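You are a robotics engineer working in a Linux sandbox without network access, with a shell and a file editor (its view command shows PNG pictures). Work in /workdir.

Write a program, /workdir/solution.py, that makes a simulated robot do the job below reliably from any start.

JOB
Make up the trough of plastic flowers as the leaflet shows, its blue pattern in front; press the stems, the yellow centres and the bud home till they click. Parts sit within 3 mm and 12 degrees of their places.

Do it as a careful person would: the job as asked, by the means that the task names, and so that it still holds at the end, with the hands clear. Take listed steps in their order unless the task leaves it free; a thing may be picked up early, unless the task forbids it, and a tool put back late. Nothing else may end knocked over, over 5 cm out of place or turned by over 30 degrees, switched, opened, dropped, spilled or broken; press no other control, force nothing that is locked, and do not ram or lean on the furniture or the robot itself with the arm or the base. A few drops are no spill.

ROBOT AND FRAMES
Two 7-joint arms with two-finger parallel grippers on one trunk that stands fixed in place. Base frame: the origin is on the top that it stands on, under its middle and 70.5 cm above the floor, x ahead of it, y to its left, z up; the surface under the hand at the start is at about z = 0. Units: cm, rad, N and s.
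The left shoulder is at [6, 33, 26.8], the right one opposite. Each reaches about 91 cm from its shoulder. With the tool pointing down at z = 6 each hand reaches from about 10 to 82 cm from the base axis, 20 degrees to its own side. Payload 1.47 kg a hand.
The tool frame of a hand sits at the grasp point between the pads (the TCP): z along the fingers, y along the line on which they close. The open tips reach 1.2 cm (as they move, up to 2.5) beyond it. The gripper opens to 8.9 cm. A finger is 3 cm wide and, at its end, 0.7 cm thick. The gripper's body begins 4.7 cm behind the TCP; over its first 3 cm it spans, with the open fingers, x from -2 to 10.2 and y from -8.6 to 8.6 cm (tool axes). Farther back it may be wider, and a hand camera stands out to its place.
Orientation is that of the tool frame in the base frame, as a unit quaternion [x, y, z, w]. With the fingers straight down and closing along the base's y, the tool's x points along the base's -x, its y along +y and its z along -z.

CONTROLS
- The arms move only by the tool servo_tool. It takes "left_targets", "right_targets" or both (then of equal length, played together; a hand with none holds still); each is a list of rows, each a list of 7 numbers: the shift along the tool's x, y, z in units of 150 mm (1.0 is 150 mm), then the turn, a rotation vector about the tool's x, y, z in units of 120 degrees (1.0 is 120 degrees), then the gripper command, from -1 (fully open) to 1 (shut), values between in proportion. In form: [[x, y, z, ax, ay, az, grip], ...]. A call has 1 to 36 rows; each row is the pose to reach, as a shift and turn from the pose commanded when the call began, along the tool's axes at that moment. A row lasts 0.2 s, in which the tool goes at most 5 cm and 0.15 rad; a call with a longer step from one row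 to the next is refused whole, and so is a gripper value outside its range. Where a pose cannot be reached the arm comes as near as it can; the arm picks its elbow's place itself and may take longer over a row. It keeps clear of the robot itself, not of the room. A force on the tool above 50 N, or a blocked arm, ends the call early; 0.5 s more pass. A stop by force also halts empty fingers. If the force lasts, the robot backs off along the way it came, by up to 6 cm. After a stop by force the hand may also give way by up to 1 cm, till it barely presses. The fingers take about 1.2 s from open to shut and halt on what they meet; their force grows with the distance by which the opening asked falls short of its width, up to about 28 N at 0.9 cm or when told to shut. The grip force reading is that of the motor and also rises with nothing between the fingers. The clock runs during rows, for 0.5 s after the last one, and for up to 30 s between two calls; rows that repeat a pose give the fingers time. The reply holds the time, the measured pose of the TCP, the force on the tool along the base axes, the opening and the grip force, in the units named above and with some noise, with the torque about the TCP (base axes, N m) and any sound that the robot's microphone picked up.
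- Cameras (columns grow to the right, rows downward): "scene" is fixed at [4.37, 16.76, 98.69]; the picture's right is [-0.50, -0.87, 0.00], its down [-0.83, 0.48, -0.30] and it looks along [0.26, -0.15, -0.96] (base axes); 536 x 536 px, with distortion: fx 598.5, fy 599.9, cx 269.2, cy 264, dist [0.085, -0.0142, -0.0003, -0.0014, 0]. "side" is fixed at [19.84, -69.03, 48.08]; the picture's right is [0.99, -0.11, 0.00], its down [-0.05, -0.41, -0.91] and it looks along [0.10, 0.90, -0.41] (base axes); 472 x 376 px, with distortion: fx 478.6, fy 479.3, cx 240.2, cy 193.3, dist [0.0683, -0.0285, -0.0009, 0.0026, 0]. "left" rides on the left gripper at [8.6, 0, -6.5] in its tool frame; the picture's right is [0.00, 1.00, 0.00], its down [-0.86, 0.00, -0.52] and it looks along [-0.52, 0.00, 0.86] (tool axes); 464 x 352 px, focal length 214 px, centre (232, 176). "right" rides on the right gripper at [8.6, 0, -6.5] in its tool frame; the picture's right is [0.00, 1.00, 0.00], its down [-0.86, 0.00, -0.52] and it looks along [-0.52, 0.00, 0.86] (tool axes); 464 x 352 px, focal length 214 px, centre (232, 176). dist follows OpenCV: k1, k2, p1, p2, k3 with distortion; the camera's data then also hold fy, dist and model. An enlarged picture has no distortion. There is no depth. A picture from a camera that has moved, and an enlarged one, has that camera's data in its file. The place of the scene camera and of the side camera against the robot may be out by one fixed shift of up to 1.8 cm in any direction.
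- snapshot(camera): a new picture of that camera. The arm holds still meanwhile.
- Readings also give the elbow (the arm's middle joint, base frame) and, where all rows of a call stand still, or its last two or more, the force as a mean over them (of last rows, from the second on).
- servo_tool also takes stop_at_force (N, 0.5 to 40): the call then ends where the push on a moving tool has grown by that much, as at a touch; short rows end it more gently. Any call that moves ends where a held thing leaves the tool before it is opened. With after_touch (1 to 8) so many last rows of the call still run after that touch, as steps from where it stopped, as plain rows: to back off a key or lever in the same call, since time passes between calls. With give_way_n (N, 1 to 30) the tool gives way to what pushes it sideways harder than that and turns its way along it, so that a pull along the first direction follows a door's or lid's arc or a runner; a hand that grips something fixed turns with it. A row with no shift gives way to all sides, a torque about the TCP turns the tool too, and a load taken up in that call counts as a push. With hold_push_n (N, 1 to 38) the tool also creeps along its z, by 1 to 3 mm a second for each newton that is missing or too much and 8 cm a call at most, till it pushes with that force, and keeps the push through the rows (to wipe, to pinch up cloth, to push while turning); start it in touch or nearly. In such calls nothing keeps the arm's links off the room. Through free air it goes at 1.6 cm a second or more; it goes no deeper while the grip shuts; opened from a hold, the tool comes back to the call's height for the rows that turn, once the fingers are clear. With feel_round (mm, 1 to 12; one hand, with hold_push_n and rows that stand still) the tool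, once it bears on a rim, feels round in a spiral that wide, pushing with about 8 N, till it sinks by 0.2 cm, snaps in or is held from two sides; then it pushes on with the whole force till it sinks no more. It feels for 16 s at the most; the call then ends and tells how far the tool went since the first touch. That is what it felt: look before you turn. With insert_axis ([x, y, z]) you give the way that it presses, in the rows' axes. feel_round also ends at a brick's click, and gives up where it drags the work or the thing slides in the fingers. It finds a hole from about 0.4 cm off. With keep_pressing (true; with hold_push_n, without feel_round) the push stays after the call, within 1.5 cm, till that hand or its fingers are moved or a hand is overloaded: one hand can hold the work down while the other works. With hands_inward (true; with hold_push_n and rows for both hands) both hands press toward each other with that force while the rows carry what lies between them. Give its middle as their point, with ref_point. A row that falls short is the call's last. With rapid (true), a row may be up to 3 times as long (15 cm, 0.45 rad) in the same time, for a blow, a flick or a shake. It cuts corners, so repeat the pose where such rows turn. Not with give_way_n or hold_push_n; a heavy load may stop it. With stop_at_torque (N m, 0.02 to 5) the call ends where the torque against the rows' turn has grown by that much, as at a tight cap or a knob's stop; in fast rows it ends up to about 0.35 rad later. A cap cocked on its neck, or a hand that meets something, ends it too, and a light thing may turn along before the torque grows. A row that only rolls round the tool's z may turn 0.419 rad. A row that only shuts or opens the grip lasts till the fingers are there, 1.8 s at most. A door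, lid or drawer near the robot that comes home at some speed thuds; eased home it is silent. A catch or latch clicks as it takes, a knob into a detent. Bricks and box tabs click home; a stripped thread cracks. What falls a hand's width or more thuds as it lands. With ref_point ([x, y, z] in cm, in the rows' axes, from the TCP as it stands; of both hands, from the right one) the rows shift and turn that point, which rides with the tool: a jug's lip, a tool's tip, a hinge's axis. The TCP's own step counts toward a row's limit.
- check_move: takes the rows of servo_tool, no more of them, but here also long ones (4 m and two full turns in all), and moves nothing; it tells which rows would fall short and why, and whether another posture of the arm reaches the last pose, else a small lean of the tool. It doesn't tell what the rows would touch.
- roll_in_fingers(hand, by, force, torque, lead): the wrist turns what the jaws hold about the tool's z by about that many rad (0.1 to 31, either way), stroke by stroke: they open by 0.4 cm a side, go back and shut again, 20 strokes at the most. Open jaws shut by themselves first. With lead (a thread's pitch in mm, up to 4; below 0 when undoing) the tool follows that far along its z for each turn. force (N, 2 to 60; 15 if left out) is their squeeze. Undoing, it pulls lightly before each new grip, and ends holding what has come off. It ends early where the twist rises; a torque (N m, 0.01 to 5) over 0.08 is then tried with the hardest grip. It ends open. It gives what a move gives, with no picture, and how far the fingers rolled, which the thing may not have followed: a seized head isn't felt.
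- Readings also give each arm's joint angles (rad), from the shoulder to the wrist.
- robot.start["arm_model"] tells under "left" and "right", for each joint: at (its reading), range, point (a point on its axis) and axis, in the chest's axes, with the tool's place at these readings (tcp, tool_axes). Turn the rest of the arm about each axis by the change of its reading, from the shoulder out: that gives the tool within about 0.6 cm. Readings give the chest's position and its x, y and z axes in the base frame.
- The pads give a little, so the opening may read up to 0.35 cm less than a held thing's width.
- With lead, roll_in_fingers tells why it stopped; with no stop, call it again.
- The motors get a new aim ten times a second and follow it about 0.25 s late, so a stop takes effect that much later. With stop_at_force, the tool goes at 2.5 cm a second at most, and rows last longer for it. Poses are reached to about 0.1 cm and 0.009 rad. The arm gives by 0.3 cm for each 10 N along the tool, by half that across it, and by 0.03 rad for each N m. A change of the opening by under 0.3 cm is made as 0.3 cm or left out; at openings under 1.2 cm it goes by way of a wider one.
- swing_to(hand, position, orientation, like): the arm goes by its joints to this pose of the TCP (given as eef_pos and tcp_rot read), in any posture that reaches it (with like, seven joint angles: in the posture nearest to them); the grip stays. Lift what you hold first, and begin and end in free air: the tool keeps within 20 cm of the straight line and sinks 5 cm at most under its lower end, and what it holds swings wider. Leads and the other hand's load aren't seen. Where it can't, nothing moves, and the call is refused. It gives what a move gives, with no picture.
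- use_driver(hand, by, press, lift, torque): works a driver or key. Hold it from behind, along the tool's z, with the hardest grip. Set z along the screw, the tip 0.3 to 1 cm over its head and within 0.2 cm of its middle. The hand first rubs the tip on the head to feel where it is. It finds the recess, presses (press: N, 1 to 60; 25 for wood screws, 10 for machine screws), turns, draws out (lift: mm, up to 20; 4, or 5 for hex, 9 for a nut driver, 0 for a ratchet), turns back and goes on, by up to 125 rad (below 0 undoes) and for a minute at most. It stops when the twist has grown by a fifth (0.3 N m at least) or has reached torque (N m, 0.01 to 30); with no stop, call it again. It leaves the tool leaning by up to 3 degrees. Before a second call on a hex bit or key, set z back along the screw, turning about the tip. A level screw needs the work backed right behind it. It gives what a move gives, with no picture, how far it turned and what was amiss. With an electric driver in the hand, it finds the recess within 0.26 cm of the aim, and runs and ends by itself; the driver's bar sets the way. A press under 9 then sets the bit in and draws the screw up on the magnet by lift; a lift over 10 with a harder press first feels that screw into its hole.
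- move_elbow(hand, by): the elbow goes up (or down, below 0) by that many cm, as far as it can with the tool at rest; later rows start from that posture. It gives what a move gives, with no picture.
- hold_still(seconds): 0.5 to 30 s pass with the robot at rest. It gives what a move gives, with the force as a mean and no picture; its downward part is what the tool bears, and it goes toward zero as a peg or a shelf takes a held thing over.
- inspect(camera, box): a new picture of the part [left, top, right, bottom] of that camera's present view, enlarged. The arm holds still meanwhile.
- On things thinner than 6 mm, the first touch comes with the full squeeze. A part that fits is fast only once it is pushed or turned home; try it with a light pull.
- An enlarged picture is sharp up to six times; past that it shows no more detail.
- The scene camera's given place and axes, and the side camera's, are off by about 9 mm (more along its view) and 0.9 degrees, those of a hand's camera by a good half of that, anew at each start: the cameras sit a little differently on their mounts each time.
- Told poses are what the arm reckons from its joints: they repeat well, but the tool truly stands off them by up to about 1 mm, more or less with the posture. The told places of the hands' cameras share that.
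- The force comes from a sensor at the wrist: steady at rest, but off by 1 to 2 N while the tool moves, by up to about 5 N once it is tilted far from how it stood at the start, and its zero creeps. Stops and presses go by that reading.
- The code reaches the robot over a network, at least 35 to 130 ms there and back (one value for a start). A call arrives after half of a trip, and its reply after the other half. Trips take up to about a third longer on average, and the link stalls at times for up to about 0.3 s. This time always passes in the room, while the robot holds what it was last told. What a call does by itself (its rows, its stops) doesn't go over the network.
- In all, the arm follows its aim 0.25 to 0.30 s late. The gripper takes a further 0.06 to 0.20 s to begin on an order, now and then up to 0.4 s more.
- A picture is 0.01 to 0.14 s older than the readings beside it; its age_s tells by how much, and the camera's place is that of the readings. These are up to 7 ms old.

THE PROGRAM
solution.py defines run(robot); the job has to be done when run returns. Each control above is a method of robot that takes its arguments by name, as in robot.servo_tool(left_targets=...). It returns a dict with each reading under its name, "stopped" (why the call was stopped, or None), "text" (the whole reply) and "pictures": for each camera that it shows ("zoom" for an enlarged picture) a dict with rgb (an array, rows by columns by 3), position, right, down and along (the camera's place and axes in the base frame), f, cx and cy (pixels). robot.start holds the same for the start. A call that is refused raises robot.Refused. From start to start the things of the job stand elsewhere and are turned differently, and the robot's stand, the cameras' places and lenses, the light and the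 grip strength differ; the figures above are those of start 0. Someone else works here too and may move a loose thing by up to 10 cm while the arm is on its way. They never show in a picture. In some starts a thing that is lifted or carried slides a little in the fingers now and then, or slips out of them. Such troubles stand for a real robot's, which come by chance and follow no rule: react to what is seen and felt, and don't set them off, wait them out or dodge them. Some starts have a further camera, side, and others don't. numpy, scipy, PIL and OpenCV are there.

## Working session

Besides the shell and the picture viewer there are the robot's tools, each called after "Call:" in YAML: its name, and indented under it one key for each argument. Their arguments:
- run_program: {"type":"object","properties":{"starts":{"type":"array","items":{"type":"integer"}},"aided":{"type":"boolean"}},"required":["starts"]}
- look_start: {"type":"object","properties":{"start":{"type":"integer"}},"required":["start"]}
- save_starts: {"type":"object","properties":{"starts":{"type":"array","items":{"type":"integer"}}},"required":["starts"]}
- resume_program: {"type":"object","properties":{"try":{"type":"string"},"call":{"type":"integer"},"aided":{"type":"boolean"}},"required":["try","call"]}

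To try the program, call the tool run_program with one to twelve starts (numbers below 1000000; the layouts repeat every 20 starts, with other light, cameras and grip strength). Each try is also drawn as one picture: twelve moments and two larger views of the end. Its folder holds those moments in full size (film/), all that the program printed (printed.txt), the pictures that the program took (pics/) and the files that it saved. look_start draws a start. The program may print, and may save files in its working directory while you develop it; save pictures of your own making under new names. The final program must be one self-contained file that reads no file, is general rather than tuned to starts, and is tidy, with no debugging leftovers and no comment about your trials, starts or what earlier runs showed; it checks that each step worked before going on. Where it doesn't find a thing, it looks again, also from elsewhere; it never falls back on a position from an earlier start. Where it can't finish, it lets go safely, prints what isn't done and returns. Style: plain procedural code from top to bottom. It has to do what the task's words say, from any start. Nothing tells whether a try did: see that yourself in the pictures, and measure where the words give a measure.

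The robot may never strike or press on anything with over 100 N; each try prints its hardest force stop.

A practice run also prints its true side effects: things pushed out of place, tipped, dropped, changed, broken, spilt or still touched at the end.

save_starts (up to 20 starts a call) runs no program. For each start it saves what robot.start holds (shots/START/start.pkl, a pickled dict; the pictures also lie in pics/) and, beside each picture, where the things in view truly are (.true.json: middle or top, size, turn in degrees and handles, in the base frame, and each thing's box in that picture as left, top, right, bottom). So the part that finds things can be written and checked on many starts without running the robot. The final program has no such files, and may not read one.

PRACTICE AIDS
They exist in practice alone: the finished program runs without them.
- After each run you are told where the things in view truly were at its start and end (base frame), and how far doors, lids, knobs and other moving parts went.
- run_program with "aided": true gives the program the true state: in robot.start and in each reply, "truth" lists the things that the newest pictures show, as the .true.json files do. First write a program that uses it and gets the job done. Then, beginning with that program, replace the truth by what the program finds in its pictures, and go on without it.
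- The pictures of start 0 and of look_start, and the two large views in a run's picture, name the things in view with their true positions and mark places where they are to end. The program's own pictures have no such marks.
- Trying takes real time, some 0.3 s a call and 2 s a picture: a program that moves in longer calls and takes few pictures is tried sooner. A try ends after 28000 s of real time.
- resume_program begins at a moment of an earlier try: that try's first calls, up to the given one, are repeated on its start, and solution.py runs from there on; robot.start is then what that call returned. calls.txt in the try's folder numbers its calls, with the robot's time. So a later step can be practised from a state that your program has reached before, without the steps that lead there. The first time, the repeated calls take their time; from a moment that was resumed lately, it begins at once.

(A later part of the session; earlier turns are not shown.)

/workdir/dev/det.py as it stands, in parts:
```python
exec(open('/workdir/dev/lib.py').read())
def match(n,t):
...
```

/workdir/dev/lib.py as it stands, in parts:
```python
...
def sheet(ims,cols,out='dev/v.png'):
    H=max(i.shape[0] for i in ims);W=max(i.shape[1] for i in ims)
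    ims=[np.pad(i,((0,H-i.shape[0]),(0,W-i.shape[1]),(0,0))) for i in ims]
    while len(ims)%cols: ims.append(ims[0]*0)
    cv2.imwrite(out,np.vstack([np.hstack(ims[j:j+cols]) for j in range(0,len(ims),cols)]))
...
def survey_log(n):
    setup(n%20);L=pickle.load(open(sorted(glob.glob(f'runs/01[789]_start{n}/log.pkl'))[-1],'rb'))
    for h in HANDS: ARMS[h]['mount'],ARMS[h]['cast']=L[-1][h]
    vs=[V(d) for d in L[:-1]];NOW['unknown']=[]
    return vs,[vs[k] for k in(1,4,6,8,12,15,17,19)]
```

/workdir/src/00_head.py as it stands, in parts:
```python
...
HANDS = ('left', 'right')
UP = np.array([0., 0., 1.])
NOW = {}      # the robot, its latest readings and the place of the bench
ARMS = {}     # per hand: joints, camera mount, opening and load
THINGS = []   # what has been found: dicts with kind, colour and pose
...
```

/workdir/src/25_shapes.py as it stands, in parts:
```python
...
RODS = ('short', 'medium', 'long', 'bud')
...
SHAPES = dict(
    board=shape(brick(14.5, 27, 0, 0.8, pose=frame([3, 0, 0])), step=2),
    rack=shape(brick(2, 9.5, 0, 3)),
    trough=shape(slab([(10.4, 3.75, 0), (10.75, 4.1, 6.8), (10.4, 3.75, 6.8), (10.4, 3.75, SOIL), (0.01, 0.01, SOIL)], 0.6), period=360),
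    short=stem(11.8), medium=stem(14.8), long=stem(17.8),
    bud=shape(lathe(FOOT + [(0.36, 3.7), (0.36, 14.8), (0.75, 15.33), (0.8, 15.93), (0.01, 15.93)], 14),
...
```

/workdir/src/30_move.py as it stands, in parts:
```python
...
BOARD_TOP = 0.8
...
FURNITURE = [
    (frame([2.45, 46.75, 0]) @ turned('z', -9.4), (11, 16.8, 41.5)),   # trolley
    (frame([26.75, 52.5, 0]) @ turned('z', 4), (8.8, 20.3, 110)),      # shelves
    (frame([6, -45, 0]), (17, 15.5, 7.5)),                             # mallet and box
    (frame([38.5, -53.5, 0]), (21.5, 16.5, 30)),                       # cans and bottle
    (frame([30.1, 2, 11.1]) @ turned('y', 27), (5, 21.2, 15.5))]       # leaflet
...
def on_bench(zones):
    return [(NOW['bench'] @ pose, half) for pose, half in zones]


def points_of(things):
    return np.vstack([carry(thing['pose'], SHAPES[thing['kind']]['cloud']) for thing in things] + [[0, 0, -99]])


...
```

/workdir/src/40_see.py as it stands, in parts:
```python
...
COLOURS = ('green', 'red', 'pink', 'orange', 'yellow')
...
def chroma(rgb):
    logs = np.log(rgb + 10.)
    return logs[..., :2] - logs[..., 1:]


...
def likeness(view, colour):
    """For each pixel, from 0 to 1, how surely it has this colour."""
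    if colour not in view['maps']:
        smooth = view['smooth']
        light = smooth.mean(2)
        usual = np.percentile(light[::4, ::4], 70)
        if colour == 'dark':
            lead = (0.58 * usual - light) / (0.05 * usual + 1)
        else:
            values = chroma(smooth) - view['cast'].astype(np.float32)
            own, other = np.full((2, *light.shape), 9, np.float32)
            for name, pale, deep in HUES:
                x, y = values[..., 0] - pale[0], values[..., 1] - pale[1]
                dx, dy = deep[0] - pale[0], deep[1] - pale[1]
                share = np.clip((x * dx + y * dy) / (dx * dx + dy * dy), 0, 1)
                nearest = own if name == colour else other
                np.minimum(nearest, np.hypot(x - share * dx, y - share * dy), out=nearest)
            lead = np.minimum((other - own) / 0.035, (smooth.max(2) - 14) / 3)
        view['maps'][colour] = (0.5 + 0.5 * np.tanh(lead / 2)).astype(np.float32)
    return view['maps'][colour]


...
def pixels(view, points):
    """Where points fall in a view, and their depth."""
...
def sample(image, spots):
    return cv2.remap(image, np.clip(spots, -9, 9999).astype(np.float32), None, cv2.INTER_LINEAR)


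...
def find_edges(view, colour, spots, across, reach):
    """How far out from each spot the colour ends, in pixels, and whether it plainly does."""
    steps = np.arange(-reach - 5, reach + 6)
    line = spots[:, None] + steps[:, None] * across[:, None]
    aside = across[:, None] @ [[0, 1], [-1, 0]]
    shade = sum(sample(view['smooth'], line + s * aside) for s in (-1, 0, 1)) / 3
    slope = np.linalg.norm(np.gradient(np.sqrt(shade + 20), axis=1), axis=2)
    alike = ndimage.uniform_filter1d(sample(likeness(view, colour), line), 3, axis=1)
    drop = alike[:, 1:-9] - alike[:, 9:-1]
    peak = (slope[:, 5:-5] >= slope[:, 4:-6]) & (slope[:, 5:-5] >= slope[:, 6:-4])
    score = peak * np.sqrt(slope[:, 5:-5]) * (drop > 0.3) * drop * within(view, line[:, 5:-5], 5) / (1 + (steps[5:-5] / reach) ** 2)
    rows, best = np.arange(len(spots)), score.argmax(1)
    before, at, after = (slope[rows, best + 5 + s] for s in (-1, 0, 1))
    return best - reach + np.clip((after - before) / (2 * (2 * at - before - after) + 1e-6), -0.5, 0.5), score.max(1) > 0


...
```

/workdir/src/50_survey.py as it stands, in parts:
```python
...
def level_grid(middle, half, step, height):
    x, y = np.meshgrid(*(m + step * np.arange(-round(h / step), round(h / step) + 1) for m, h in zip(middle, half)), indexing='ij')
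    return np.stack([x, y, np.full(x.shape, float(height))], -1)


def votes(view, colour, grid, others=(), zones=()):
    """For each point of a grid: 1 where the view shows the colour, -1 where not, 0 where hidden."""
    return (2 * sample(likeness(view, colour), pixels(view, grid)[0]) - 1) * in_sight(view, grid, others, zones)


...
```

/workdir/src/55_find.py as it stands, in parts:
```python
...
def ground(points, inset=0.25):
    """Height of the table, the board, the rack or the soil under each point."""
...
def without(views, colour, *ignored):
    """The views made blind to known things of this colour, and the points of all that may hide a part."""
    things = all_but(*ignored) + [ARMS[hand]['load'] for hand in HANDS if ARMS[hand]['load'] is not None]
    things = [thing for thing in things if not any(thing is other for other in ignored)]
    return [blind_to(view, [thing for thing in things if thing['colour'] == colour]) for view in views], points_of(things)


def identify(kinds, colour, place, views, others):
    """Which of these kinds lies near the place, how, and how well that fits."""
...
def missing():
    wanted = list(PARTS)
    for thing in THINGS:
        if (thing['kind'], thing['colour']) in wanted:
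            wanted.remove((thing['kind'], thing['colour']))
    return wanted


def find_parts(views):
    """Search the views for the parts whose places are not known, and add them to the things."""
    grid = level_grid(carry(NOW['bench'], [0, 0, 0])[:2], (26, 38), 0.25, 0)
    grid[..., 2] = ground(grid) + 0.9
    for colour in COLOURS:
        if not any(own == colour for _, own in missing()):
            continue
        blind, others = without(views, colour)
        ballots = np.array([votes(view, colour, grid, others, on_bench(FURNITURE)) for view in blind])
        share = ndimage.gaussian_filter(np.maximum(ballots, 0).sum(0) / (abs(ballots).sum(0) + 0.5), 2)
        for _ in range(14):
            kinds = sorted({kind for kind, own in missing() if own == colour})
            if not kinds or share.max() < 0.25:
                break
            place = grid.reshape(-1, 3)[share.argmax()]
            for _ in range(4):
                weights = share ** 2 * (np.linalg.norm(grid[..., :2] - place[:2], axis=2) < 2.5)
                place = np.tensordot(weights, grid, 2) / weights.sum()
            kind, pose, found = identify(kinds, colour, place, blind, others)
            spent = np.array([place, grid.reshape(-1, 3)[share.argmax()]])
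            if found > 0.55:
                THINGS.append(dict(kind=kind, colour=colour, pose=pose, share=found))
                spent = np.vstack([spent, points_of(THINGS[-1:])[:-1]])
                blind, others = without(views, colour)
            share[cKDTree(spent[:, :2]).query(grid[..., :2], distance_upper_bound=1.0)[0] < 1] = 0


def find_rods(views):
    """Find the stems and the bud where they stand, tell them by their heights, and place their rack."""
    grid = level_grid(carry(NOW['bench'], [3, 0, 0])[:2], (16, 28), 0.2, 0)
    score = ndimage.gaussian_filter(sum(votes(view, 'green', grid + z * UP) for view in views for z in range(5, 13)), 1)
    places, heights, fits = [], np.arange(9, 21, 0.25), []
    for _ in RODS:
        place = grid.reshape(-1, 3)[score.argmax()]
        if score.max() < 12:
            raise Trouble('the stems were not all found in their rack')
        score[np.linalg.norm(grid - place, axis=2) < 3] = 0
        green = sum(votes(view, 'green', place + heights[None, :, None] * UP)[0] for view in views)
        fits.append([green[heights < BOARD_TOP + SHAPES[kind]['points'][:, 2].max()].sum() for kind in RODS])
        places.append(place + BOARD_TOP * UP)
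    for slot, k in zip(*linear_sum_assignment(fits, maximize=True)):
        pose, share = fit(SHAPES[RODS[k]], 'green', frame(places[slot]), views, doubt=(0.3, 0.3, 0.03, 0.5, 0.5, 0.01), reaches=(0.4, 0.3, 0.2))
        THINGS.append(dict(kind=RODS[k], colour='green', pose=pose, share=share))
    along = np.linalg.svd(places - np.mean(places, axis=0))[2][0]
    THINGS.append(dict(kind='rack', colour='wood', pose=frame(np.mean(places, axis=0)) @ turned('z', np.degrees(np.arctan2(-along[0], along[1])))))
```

View /workdir/dev/v.png

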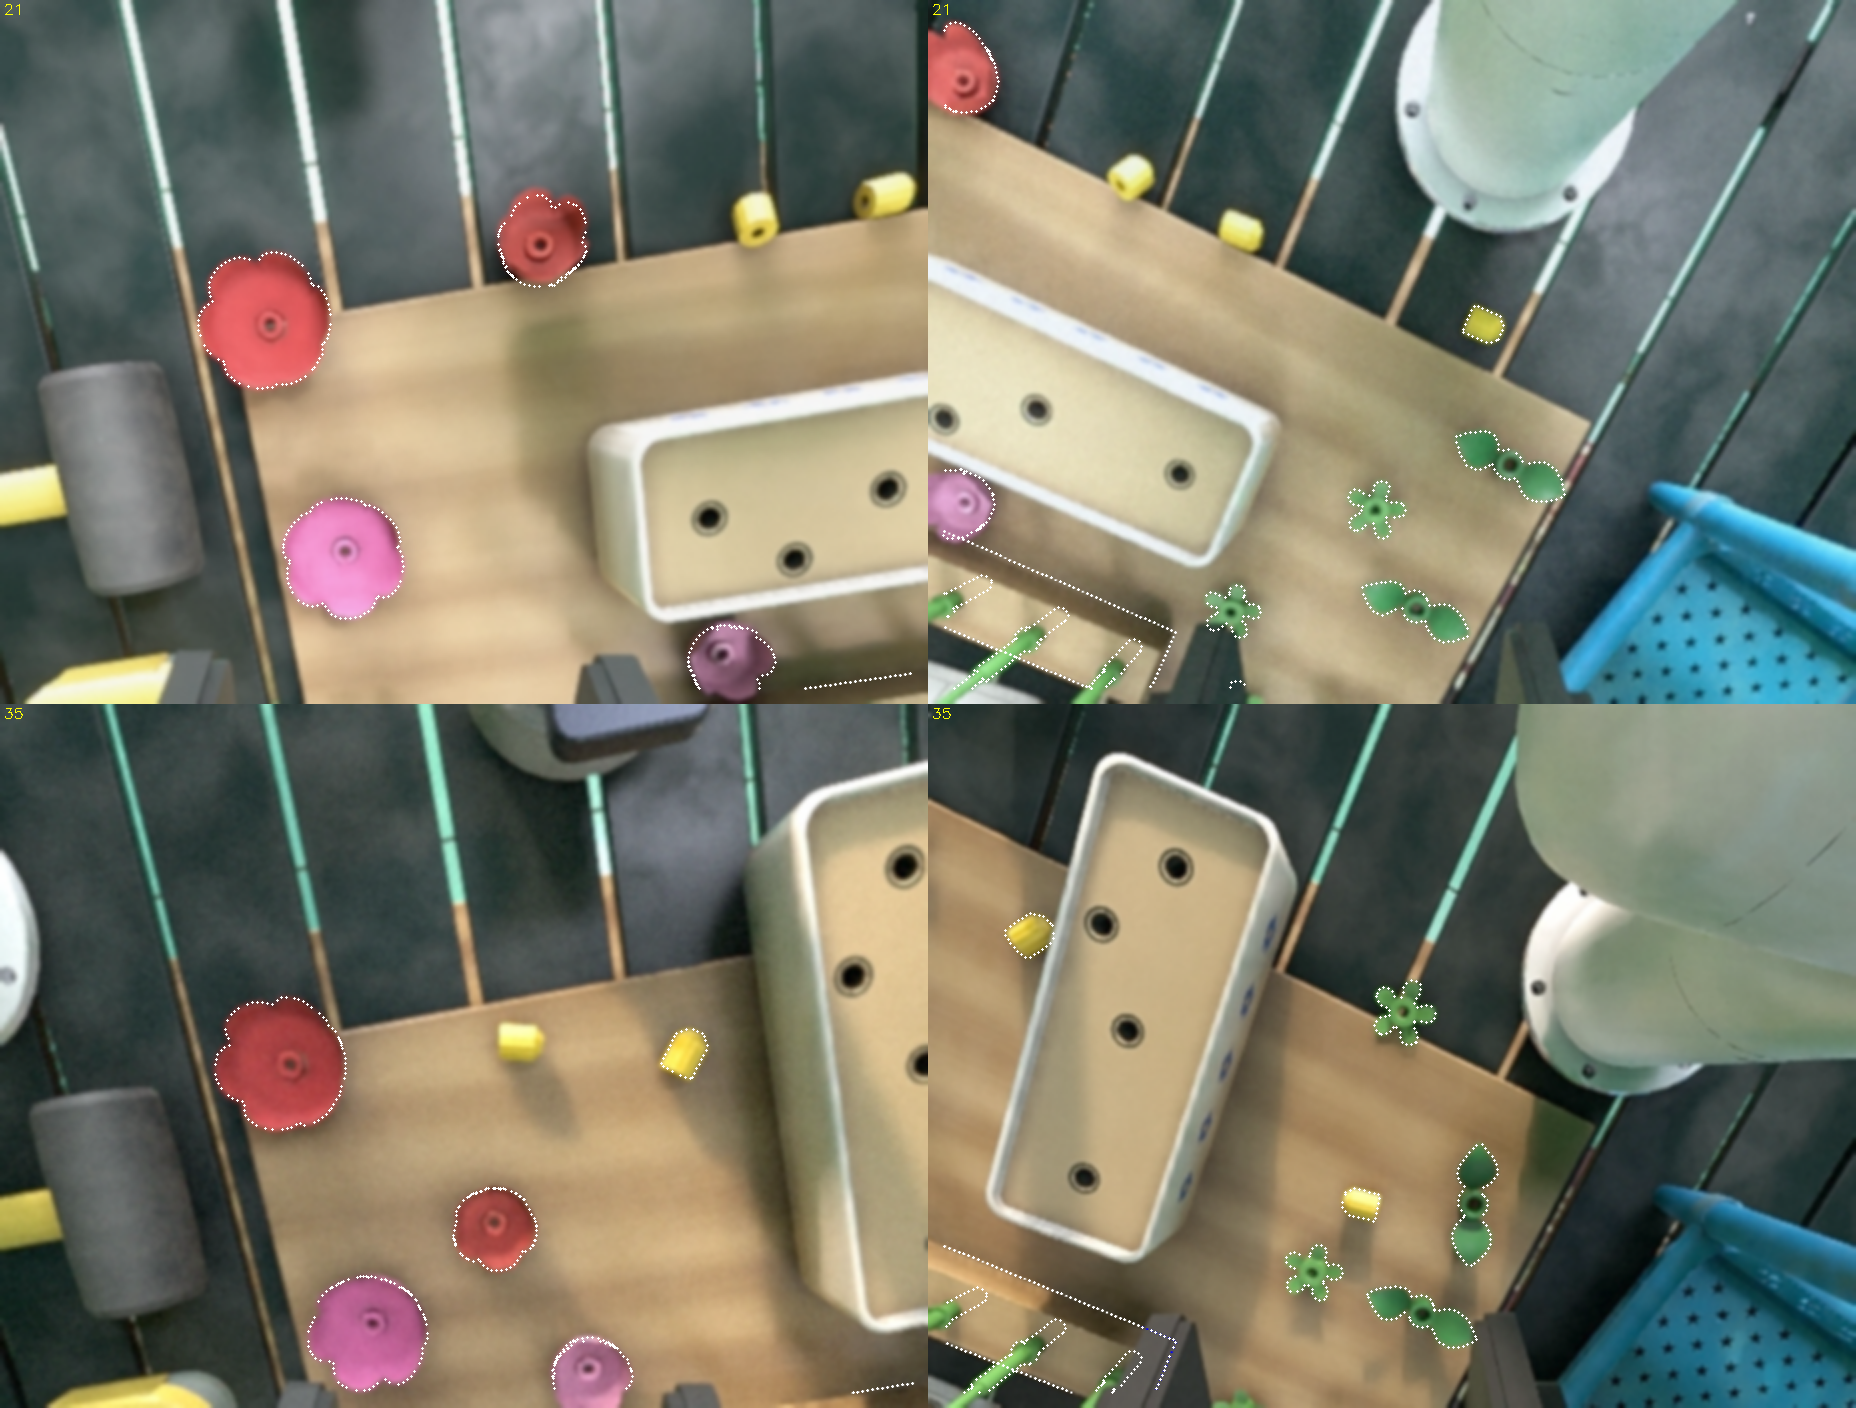

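```bash
cd /workdir; cat > /tmp/y.py <<'E'
exec(open('/workdir/dev/lib.py').read())
ims=[]
for n,ks in((21,(4,15)),(22,(4,15)),(35,(4,15)),(38,(4,15)),(34,(4,15)),(24,(4,15))):
    vs,sv=survey_log(n)
    for k in ks:
        v=vs[k];s=v['smooth'];c=chroma(s)-v['cast']
        m=((c[...,1]>0.5)&(abs(c[...,0]-0.06)<0.14)&(s[...,0]>120)).astype(np.uint8)
        N,lab,stt,cen=cv2.connectedComponentsWithStats(m)
        print(n,k,'cast',v['cast'])
        for i in range(1,N):
            if 40<stt[i,4]<900 and max(stt[i,2:4])<40:
                x,y=cen[i].astype(int)
                if x<22 or y<22 or x>440 or y>328: continue
                crop=s[y-22:y+22,x-22:x+22];L=likeness(v,'yellow')[y-22:y+22,x-22:x+22]
                print('  ',x,y,s[y,x].round(),c[y,x].round(2))
                ims.append(cv2.resize(np.vstack([crop[:,:,::-1],np.repeat(L[...,None]*255,3,2)]).astype(np.uint8),None,fx=3,fy=3,interpolation=cv2.INTER_NEAREST))
sheet(ims,12)
E
python /tmp/y.py
```

```text
21 4 cast [0.006 0.004]
   376 113 [218. 193.  70.] [0.11 0.93]
21 15 cast [-0.017 -0.016]
   100 91 [234. 233. 126.] [0.02 0.6 ]
   155 118 [227. 219.  85.] [0.05 0.89]
   277 162 [189. 187.  54.] [0.03 1.13]
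22 4 cast [-0.037 -0.022]
   322 178 [244. 238.  96.] [0.06 0.87]
22 15 cast [-0.012 -0.004]
   37 117 [254. 249. 112.] [0.03 0.75]
   251 187 [219. 208.  63.] [0.06 1.1 ]
   194 221 [232. 216.  74.] [0.08 0.99]
35 4 cast [0.054 0.069]
   259 171 [225. 202.  59.] [0.05 1.06]
   341 174 [253. 227.  65.] [0.05 1.08]
35 15 cast [0.046 0.044]
   49 114 [220. 190.  52.] [0.1  1.13]
   215 250 [240. 213.  72.] [0.07 0.96]
38 4 cast [-0.021 -0.008]
   270 130 [235. 217.  71.] [0.1  1.04]
   353 139 [241. 221.  73.] [0.1  1.03]
38 15 cast [-0.04  -0.065]
   219 157 [224. 216. 111.] [0.08 0.69]
34 4 cast [-0.037  0.007]
   242 184 [253. 253.  91.] [0.04 0.95]
   249 242 [254. 252.  97.] [0.04 0.89]
34 15 cast [-0.021 -0.006]
   208 252 [226. 211.  64.] [0.09 1.09]
24 4 cast [-0.014 -0.021]
   310 150 [234. 217.  81.] [0.09 0.94]
24 15 cast [-0.04  -0.034]
   169 150 [184. 184.  59.] [0.04 1.08]
   144 226 [180. 179.  63.] [0.05 0.99]
```

View /workdir/dev/v.png

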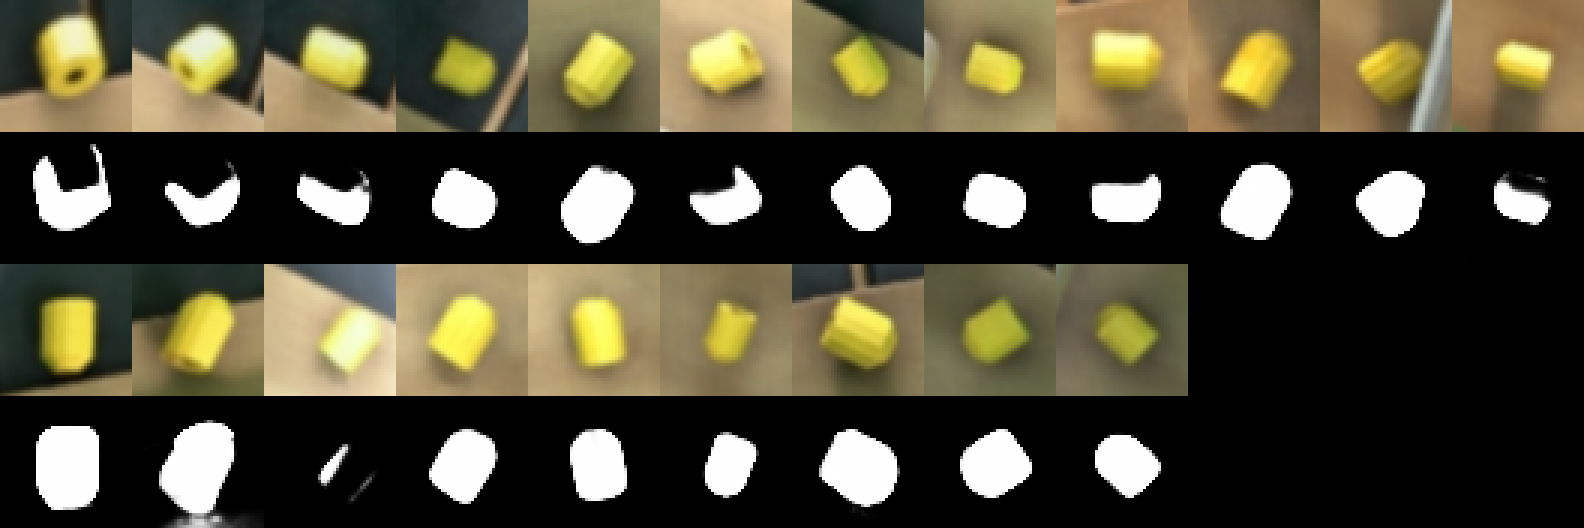

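```bash
cd /workdir; python - <<'E'
s=open('src/40_see.py').read()
s=s.replace("""            values = chroma(smooth) - view['cast'].astype(np.float32)
""","""            glare = np.clip((smooth[..., :2] - 222) / 26, 0, 1)
            values = (chroma(smooth) - view['cast'].astype(np.float32)) * (1 + glare * np.float32([0.4, 1.8]))
""")
open('src/40_see.py','w').write(s)
E
python /tmp/y.py >/dev/null
```

```text
(no output)
```

View /workdir/dev/v.png

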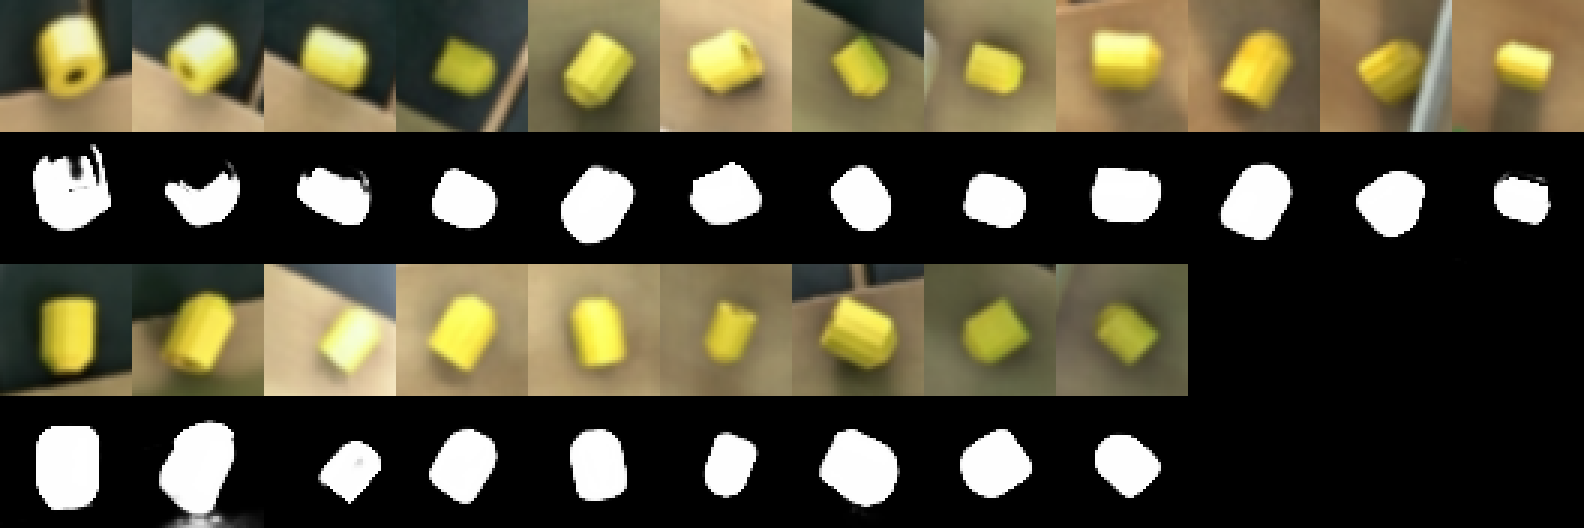

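```bash
cd /workdir; python - <<'E'
s=open('src/40_see.py').read()
s=s.replace("""            lead = np.minimum((other - own) / 0.035, (smooth.max(2) - 14) / 3)
""","""            lead = np.minimum((other - own) / 0.035, (smooth.max(2) - 14) / 3)
            if colour == 'yellow':
                lead = np.where(smooth[..., :2].min(2) > 215, np.maximum(lead, 0), lead)
""")
open('src/40_see.py','w').write(s)
E
cat > /tmp/y2.py <<'E'
exec(open('/workdir/dev/lib.py').read())
vs,sv=survey_log(21)
ims=[]
for k in (0,6,8,11,17,19):
    v=vs[k];ims.append(v['smooth'][:,:,::-1].astype(np.uint8))
sheet(ims,3)
E
python /tmp/y2.py
```

```text
(no output)
```

View /workdir/dev/v.png

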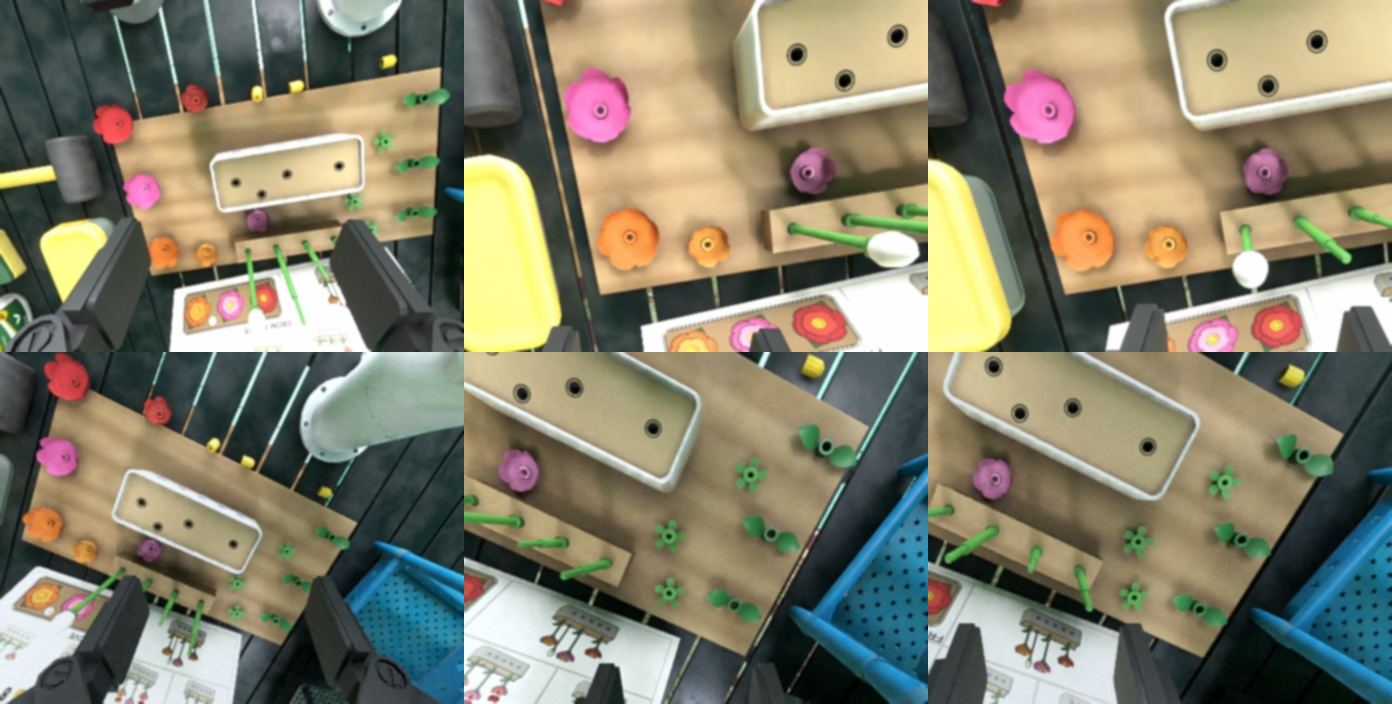

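```bash
cd /workdir; python - <<'E'
s=open('src/55_find.py').read()
s=s.replace("""        green = sum(votes(view, 'green', place + heights[None, :, None] * UP)[0] for view in views)
        fits.append([green[heights < BOARD_TOP + SHAPES[kind]['points'][:, 2].max()].sum() for kind in RODS])
        places.append(place + BOARD_TOP * UP)
""","""        places.append(place + BOARD_TOP * UP)
        green, white = (sum(votes(view, colour, places[-1] + heights[None, :, None] * UP)[0] for view in views) for colour in ('green', 'grey'))
        fits.append([green[heights < SHAPES[kind]['height']].sum() for kind in RODS[:3]]
                    + [green[heights < 14.8].sum() + white[(heights > 16) & (heights < 18.3)].sum()])
""")
s=s.replace("places, heights, fits = [], np.arange(9, 21, 0.25), []","places, heights, fits = [], np.arange(8, 20, 0.25), []")
s=s.replace("    for slot, k in zip(*linear","    if DEBUG: print(np.array(fits).round(), np.array(places)[:,1])\n    for slot, k in zip(*linear")
open('src/55_find.py','w').write(s)
E
echo "DEBUG=1" >> dev/lib.py; python dev/det.py 21 22 24 34 35 38 2>&1 | grep -v -E "short|long"
```

```text
[[ 87.  61.  32.  55.]
 [ 77. 114. 150.  92.]
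 [ 67.  92.  49. 127.]
 [ 48.  84.  65.  84.]] [20.6 15.6 10.6 25.4]
== 21 4 8 missing [] rack [43.95 18.05  0.8 ] tilt 0.0 hd -0.7
  bud green [44.  10.6 10.1] T0 s0.54 ?
  medium green [44.1 25.5  8.2] T0 s0.69 ?
  small red [17.5  6.2  0.8] T16 s0.89 d[ 0.   0.  -0.3] T16 dyaw 3
  centre yellow [17.  36.8  0.8] T88 s0.98 d[0.2 0.1 0. ] T90 dyaw -1
  centre yellow [18.2 22.5  0.6] T121 s0.73 ?
  centre yellow [17.9 16.1  1. ] T129 s0.87 ?
[[ 69.  30. -21.  26.]
 [ 47.  75.  92.  50.]
 [ 64. 112.  81.  98.]
 [ 64.  93.  50. 122.]] [20.6 15.6 25.4 10.6]
== 22 3 8 missing [] rack [43.95 18.05  0.8 ] tilt 0.0 hd 0.7
  medium green [44.  25.5  8.2] T0 s0.72 ?
  bud green [44.  10.5 10.1] T0 s0.58 ?
  centre yellow [20.4 35.2  1.6] T89 s0.94 ?
  centre yellow [23.4 10.8  1.6] T87 s0.96 d[0.1 0.1 0. ] T90 dyaw 1
  centre yellow [26.7 30.9  1.7] T96 s0.98 ?
[[ 71.  38.   6.  36.]
 [ 51.  85. 108.  70.]
 [ 56.  92.  72.  81.]
 [ 54.  91.  51. 113.]] [25.4 20.6 30.6 15.4]
== 24 4 7 missing [] rack [38.9 23.   0.8] tilt 0.0 hd 0.0
  medium green [38.9 30.5  8.2] T0 s0.79 ?
  bud green [39.  15.5 10.1] T0 s0.54 ?
  centre yellow [25.2 36.3  1.8] T80 s0.86 ?
  centre yellow [16.7 35.8  1.7] T86 s0.95 d[-0.1  0.   0.1] T90 dyaw 1
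  centre yellow [15.4 14.8  1.5] T80 s0.97 ?
[[ 85.  51.  15.  53.]
 [ 74. 122. 151. 104.]
 [ 48.  84.  62.  84.]
 [ 50.  85.  53. 111.]] [15.4 10.6 20.4  5.6]
== 34 4 8 missing [] rack [43.9 13.   0.8] tilt 0.0 hd 0.0
  medium green [44.  20.4  8.2] T0 s0.74 ?
  bud green [44.   5.5 10.1] T0 s0.54 ?
  leaf green [16.9 35.   1. ] T76 s0.68 d[ 0.1 -0.   0. ] T76 dyaw -1
  calyx green [18.1 23.   1. ] T48 s0.76 d[ 0.1 -0.  -0. ] T49 dyaw 11
  centre yellow [29.2 28.8  1.6] T90 s0.98 ?
  centre yellow [27.  -2.2  1.5] T68 s0.87 ?
  centre yellow [21.5 -2.   1.7] T95 s1.00 d[0.  0.  0.1] T90 dyaw 0
[[ 87.  49.   4.  43.]
 [ 80. 128. 165. 104.]
 [ 56.  89.  46.  96.]
 [ 48.  84.  71.  77.]] [10.6  5.6  0.4 15.4]
== 35 3 15 missing [('leaf', 'green'), ('calyx', 'green')] rack [38.9  8.   0.8] tilt 0.0 hd 0.0
  bud green [39.   0.5 10.1] T0 s0.50 ?
  medium green [39.  15.5  8.2] T0 s0.76 ?
  centre yellow [17.9  2.6  1.7] T87 s0.95 ?
  centre yellow [23.9 24.4  1.7] T98 s0.94 d[-0.   0.1  0.1] T90 dyaw -1
  centre yellow [16.  -5.1  2.1] T30 s0.98 ?
[[ 56.  83. 107.  67.]
 [ 53.  52.  38.  50.]
 [ 57.  93.  71.  74.]
 [ 54.  93.  55.  90.]] [20.4 25.4 30.4 15.4]
== 38 4 8 missing [] rack [43.9 22.9  0.8] tilt 0.0 hd 180.0
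  medium green [43.9 30.5  8.2] T0 s0.80 ?
  bud green [44.  15.5 10.1] T0 s0.57 ?
  calyx green [33.1 37.8  1.4] T0 s0.58 d[-0.1 -0.  -0. ] T0 dyaw 0
  calyx green [29.5 43.4  1.4] T0 s0.63 d[-0.1 -0.  -0. ] T0 dyaw 1
  centre yellow [19.6 18.3  1.6] T90 s0.99 ?
  centre yellow [17.6 10.9  0.9] T82 s1.00 ?
  centre yellow [20.1 41.   1.7] T96 s0.71 d[-0.1 -0.1  0.1] T90 dyaw -1
```

```bash
cd /workdir; sed -i '/if DEBUG: print/d' src/55_find.py; cat > /tmp/y2.py <<'E'
exec(open('/workdir/dev/lib.py').read())
ims=[]
for n,ks in((35,(12,17,19)),(38,(15,17,19))):
  vs,sv=survey_log(n)
  for k in ks:
    v=vs[k];ims.append(np.vstack([v['smooth'][:,:,::-1],np.repeat(likeness(v,'green')[...,None]*255,3,2)]).astype(np.uint8))
sheet(ims,3)
E
python /tmp/y2.py
```

```text
(no output)
```

View /workdir/dev/v.png

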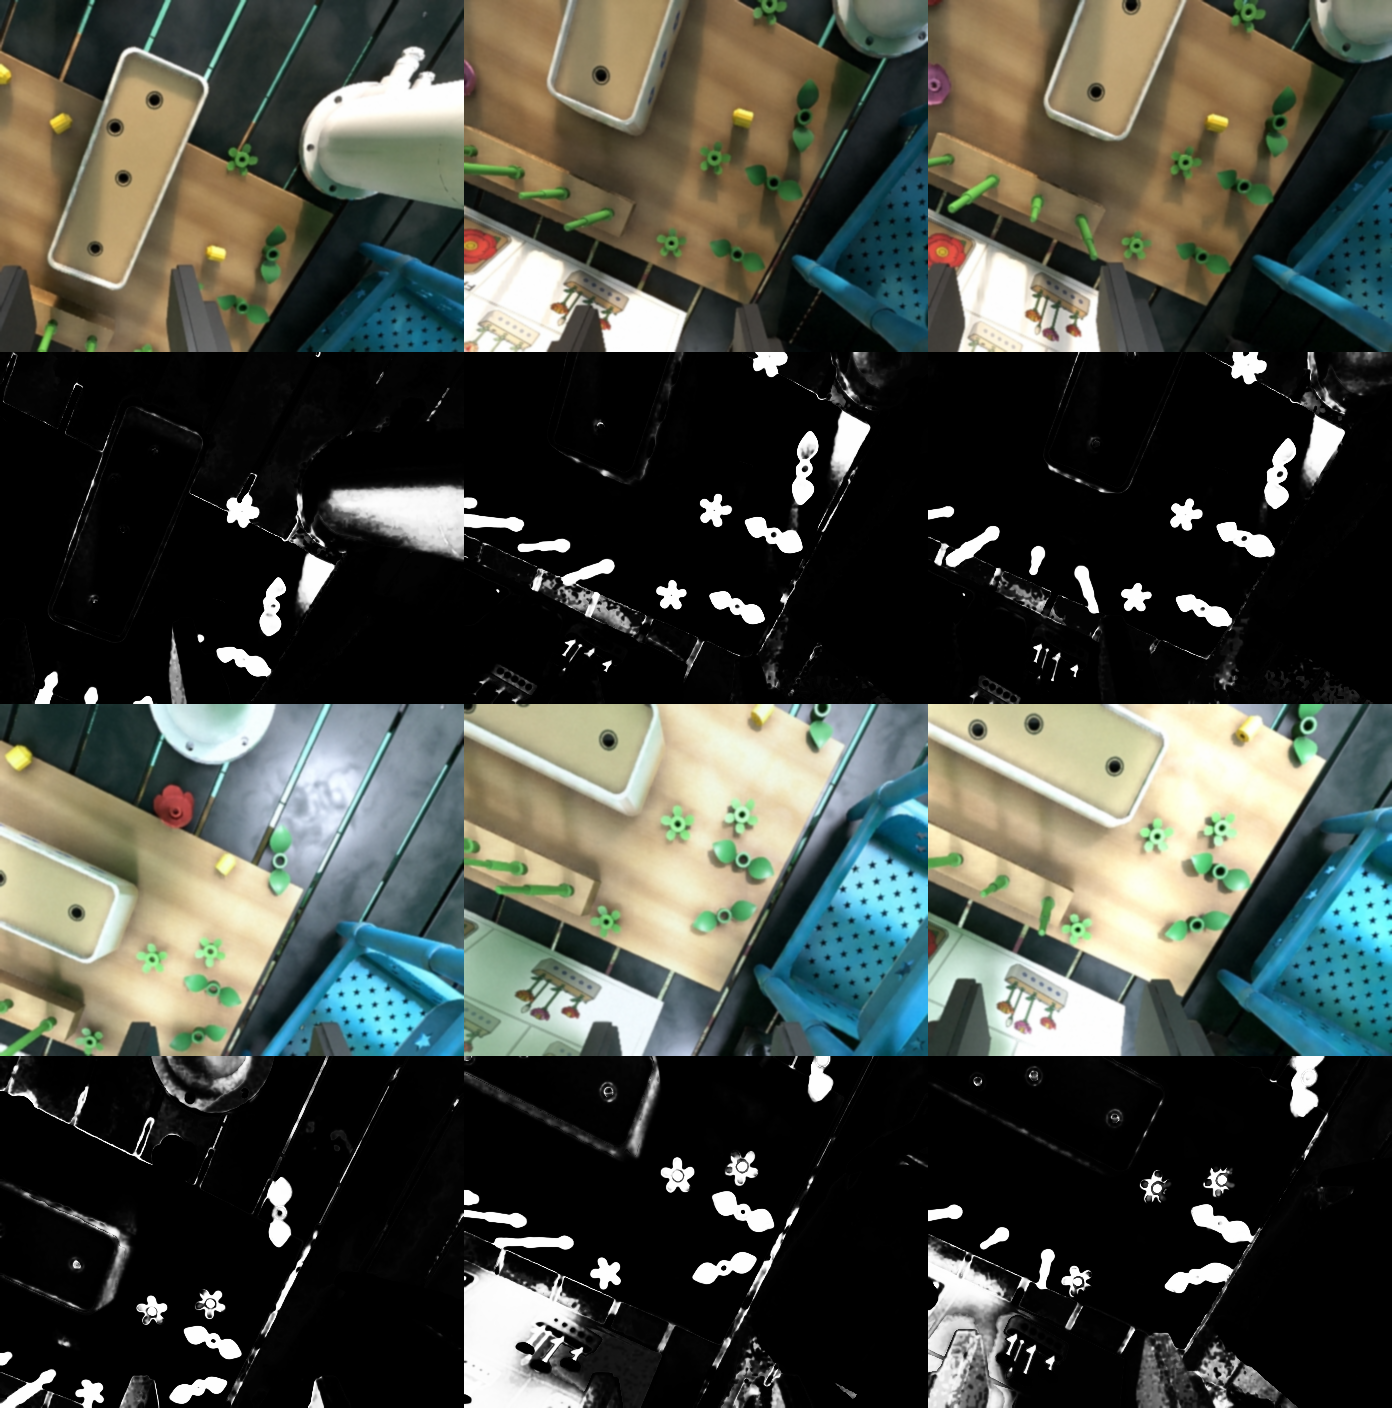

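```bash
cd /workdir; python - <<'E'
s=open('src/40_see.py').read()
s=s.replace("""            glare = np.clip((smooth[..., :2] - 222) / 26, 0, 1)
""","""            glare = np.clip((smooth[..., :2].min(2, keepdims=True) - 220) / 26, 0, 1)
""")
s=s.replace("* (1 + glare * np.float32([0.4, 1.8]))","* (1 + glare * np.float32([0, 1.8]))")
s=s.replace("np.where(smooth[..., :2].min(2) > 215, np.maximum(lead, 0), lead)","np.where(glare[..., 0] > 0, np.maximum(lead, 0), lead)")
s=s.replace("""    drop = alike[:, 1:-9] - alike[:, 9:-1]
""","""    drop = alike[:, 1:-9] - alike[:, 9:-1]
    if colour == 'green':
        vivid = ndimage.uniform_filter1d(np.linalg.norm(chroma(shade), axis=2), 3, axis=1)
        drop = np.maximum(drop, alike[:, 1:-9] * (vivid[:, 1:-9] - vivid[:, 9:-1]))
""")
open('src/40_see.py','w').write(s)
s=open('src/55_find.py').read()
a=s.index("def find_parts");b=s.index("def find_rods")
s=s[:a]+'''def find_parts(views):
    """Search the views for the parts whose places are not known, and add them to the things."""
    grid = level_grid(NOW['bench'][:2, 3], (26, 38), 0.25, 0)
    grid[..., 2] = ground(grid) + 0.9
    free = np.min([np.linalg.norm(grid[..., :2] - ARMS[hand]['shoulder'][:2], axis=2) for hand in HANDS], axis=0) > 7
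    for colour in COLOURS:
        if not any(own == colour for _, own in missing()):
            continue
        blind, others = without(views, colour)
        ballots = np.array([votes(view, colour, grid, others, on_bench(FURNITURE)) for view in blind])
        vivid = [np.linalg.norm(chroma(sample(view['smooth'], pixels(view, grid)[0])), axis=2) for view in blind]
        share = (np.maximum(ballots, 0) * np.clip(1.5 * np.array(vivid), 0, 1)).sum(0) / (abs(ballots).sum(0) + 0.5)
        share = ndimage.gaussian_filter(share * free, 2)
        for _ in range(24):
            kinds = sorted({kind for kind, own in missing() if own == colour})
            if not kinds or share.max() < 0.2:
                break
            place = peak = grid.reshape(-1, 3)[share.argmax()]
            for _ in range(4):
                weights = share ** 2 * (np.linalg.norm(grid[..., :2] - place[:2], axis=2) < 2.5)
                place = np.tensordot(weights, grid, 2) / weights.sum()
            kind, pose, found = identify(kinds, colour, place, blind, others)
            spent = np.array([place, peak])
            if found > 0.55:
                THINGS.append(dict(kind=kind, colour=colour, pose=pose, share=found))
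                spent = np.vstack([spent, points_of(THINGS[-1:])[:-1]])
                blind, others = without(views, colour)
            share[cKDTree(spent[:, :2]).query(grid[..., :2], distance_upper_bound=1.3)[0] < 1.3] = 0


'''+s[b:]
open('src/55_find.py','w').write(s)
E
python dev/det.py 21 22 24 34 35 38 2>&1 | grep -v -E "short|long|medium|bud"
```

```text
== 21 3 7 missing [] rack [43.95 18.05  0.8 ] tilt 0.0 hd -0.7
  small red [17.5  6.2  0.7] T14 s0.89 d[ 0.   0.  -0.4] T16 dyaw 5
  small pink [39.2 13.3  1.8] T9 s0.85 d[-0.   0.1  0. ] T0 dyaw 7
  centre yellow [17.  36.8  0.8] T88 s0.96 d[0.2 0.1 0. ] T90 dyaw -0
  centre yellow [18.2 16.1  1.2] T54 s0.82 ?
  centre yellow [18.2 22.5  0.7] T131 s0.70 ?
== 22 3 7 missing [] rack [43.9  18.05  0.8 ] tilt 0.0 hd 0.0
  centre yellow [26.7 30.9  1.6] T90 s0.98 ?
  centre yellow [20.4 35.2  1.6] T88 s0.95 ?
  centre yellow [23.4 10.8  1.6] T87 s0.97 d[0.1 0.1 0. ] T90 dyaw 0
== 24 4 7 missing [] rack [38.9 23.   0.8] tilt 0.0 hd 0.0
  centre yellow [25.2 36.4  1.7] T86 s0.83 ?
  centre yellow [16.7 35.8  1.7] T86 s0.97 d[-0.1  0.   0.1] T90 dyaw 1
  centre yellow [15.4 14.8  1.5] T81 s0.97 ?
== 34 4 9 missing [] rack [43.9 13.   0.8] tilt 0.0 hd 0.0
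  leaf green [16.9 35.   1. ] T76 s0.69 d[ 0.1 -0.   0. ] T76 dyaw -0
  calyx green [18.1 22.9  1. ] T48 s0.67 d[ 0.1 -0.1 -0. ] T49 dyaw 9
  centre yellow [29.2 28.8  1.3] T87 s0.96 ?
  centre yellow [27.1 -2.2  1.7] T108 s0.89 ?
  centre yellow [21.5 -2.   1.7] T95 s1.00 d[0.  0.  0.1] T90 dyaw 0
== 35 4 10 missing [] rack [38.9  8.   0.8] tilt 0.0 hd 0.0
  centre yellow [17.9  2.6  1.7] T87 s0.95 ?
  centre yellow [23.9 24.3  1.8] T77 s0.93 d[ 0.  -0.   0.2] T90 dyaw 4
  centre yellow [16.1 -4.9  1.9] T158 s0.98 ?
== 38 4 9 missing [] rack [43.9 22.9  0.8] tilt 0.0 hd 180.0
  small red [17.4 33.8  0.8] T9 s0.84 d[-0.1 -0.1 -0.3] T18 dyaw 2
  centre yellow [19.6 18.3  1.6] T90 s0.99 ?
  centre yellow [17.6 10.9  0.9] T82 s1.00 ?
  centre yellow [20.1 41.   1.7] T84 s0.70 d[-0.1 -0.1  0.1] T90 dyaw -1
```

```bash
cd /workdir; ls runs; cat runs/013*/printed.txt | cut -c1-170 | head -50; grep -rh -o -i "heard[^]]*" runs/*/printed.txt | sort | uniq -c
```

```text
002_start1
003_start0
004_start0
005_start0
006_start15
007_start0
008_start0
009_start0
010_start0
011_start0
012_start0
013_start0
014_start0
015_start0
016_start0
017_start21
017_start22
017_start24
017_start34
017_start35
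017_start38
grip 19.3 [44.02, 5.4, 16.19] F [0.0, -0.1, 0.0] gap 0.84 28.0  
lift 22.2 [44.02, 5.44, 21.25] F [-0.3, -0.1, -0.2] gap 0.84 28.1  
hover 29.6 [30.54, 7.93, 23.09] F [-0.1, -0.1, 0.0] gap 0.84 27.5  
touch 35.1 [30.59, 7.87, 20.03] F [-0.5, -0.1, 0.9] gap 0.84 28.1 stopped in row 23 (left hand): the force on the tool changed by as much as was asked; the commanded pose
  push 36.4 [30.61, 7.85, 20.02] F [-0.5, -0.1, 2.7] gap 0.84 28.0  
  push 37.7 [30.63, 7.83, 20.02] F [-0.9, 0.3, 4.5] gap 0.84 28.0  
  push 39.0 [30.64, 7.89, 20.02] F [-0.9, -0.5, 6.0] gap 0.84 28.0  
  push 40.3 [30.69, 7.8, 20.0] F [-1.0, 0.9, 9.5] gap 0.84 27.7  
  push 41.6 [30.78, 7.78, 19.98] F [-1.3, 0.3, 11.1] gap 0.84 28.0  
  push 42.9 [30.74, 7.72, 19.99] F [-1.0, 0.6, 12.5] gap 0.84 28.2  
  push 44.1 [30.79, 7.7, 19.98] F [-1.3, 0.4, 14.1] gap 0.84 28.0  
  push 45.4 [30.79, 7.7, 19.97] F [-1.1, 0.3, 15.5] gap 0.84 28.0  
  push 46.7 [30.82, 7.68, 19.96] F [-1.2, 0.2, 17.2] gap 0.84 28.1  
  push 48.0 [30.75, 7.69, 19.86] F [-3.8, 2.3, 19.1] gap 0.84 28.1  ['heard: snap']
  push 49.3 [30.75, 7.69, 19.86] F [-3.6, 2.8, 22.1] gap 0.84 27.7  
  push 50.6 [30.76, 7.68, 19.85] F [-4.2, 3.6, 24.1] gap 0.84 27.9  
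  push 51.9 [30.78, 7.67, 19.78] F [-4.4, 3.5, 24.6] gap 0.84 28.1  
  push 53.2 [30.77, 7.65, 19.68] F [-4.5, 3.6, 24.8] gap 0.84 27.7  
  push 54.5 [30.79, 7.63, 19.6] F [-5.5, 1.9, 24.9] gap 0.84 27.5  
  push 55.8 [30.78, 7.6, 19.44] F [-4.3, 2.8, 25.2] gap 0.84 27.3  
open 58.4 [30.58, 7.78, 19.42] F [-0.1, -0.2, 0.0] gap 2.99 0.0  
short left [30.5  8.  32. ] 270 0.0 1.3034569421350295 p: 8.87
right_grasp_force: 0.0
right_joint angles: [0.026, -0.775, 0.003, 2.855, 0.859, 1.199, 1.211]
right_elbow: [-10.8, -33.4, 51.39]
left joints allow a turn about the tool's z of: [6.283, -1.571]
chest position: [0.01, -0.01, 26.8]
chest axes: [[1.0, 0.0, 0.0], [0.0, 1.0, 0.0], [0.0, 0.0, 1.0]]
grip 69.0 [44.06, 15.49, 13.25] F [-0.2, -0.3, 0.0] gap 0.84 27.9  
lift 71.9 [44.09, 15.44, 18.28] F [-0.1, -0.4, -0.2] gap 0.84 28.0  
hover 79.7 [30.53, 0.45, 20.04] F [-0.3, -0.2, 0.0] gap 0.84 27.3  
touch 85.1 [30.59, 0.39, 17.04] F [-0.4, -0.2, 0.9] gap 0.84 27.9 stopped in row 22 (left hand): the force on the tool changed by as much as was asked; the commanded pose
  push 86.4 [30.55, 0.4, 17.04] F [-0.2, -0.1, 2.9] gap 0.84 28.1  
  push 87.7 [30.57, 0.37, 17.03] F [-0.7, 0.3, 4.6] gap 0.84 27.6  
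  push 89.0 [30.55, 0.37, 17.03] F [-0.3, 0.4, 6.1] gap 0.84 27.6  
  push 90.3 [30.64, 0.32, 17.03] F [-0.7, 0.9, 9.7] gap 0.84 27.3  
  push 91.5 [30.68, 0.3, 17.01] F [-1.1, 0.5, 11.2] gap 0.84 27.9  
  push 92.8 [30.68, 0.3, 17.0] F [-1.2, 0.5, 12.6] gap 0.84 28.2  
  push 94.1 [30.69, 0.28, 17.0] F [-1.4, 0.7, 14.4] gap 0.84 28.0  
  push 95.4 [30.72, 0.23, 17.0] F [-1.5, 0.5, 15.7] gap 0.84 27.2  
  push 96.7 [30.7, 0.18, 16.98] F [-1.1, 0.2, 17.0] gap 0.84 27.9  
  push 98.0 [30.62, 0.34, 16.87] F [-4.1, 5.7, 20.1] gap 0.84 27.5  ['heard: snap']
  push 99.3 [30.64, 0.34, 16.87] F [-5.2, 5.4, 21.8] gap 0.84 28.3  
  push 100.6 [30.66, 0.31, 16.8] F [-4.9, 5.5, 24.1] gap 0.84 28.1  
  push 101.9 [30.67, 0.29, 16.75] F [-4.8, 5.6, 24.3] gap 0.84 27.8  
  push 103.2 [30.67, 0.23, 16.6] F [-4.8, 5.2, 24.4] gap 0.84 28.5  
  push 104.5 [30.7, 0.21, 16.48] F [-4.9, 5.0, 24.6] gap 0.84 27.9  
  push 105.8 [30.68, 0.19, 16.39] F [-5.9, 4.3, 24.7] gap 0.84 27.8  
open 107.8 [30.73, 0.17, 16.39] F [-0.4, -0.2, 0.3] gap 2.99 0.1  
short left [30.5  0.5 32. ] 90 0.0 1.3141156722298084 ap: 8.87
      3 heard: snap'
```

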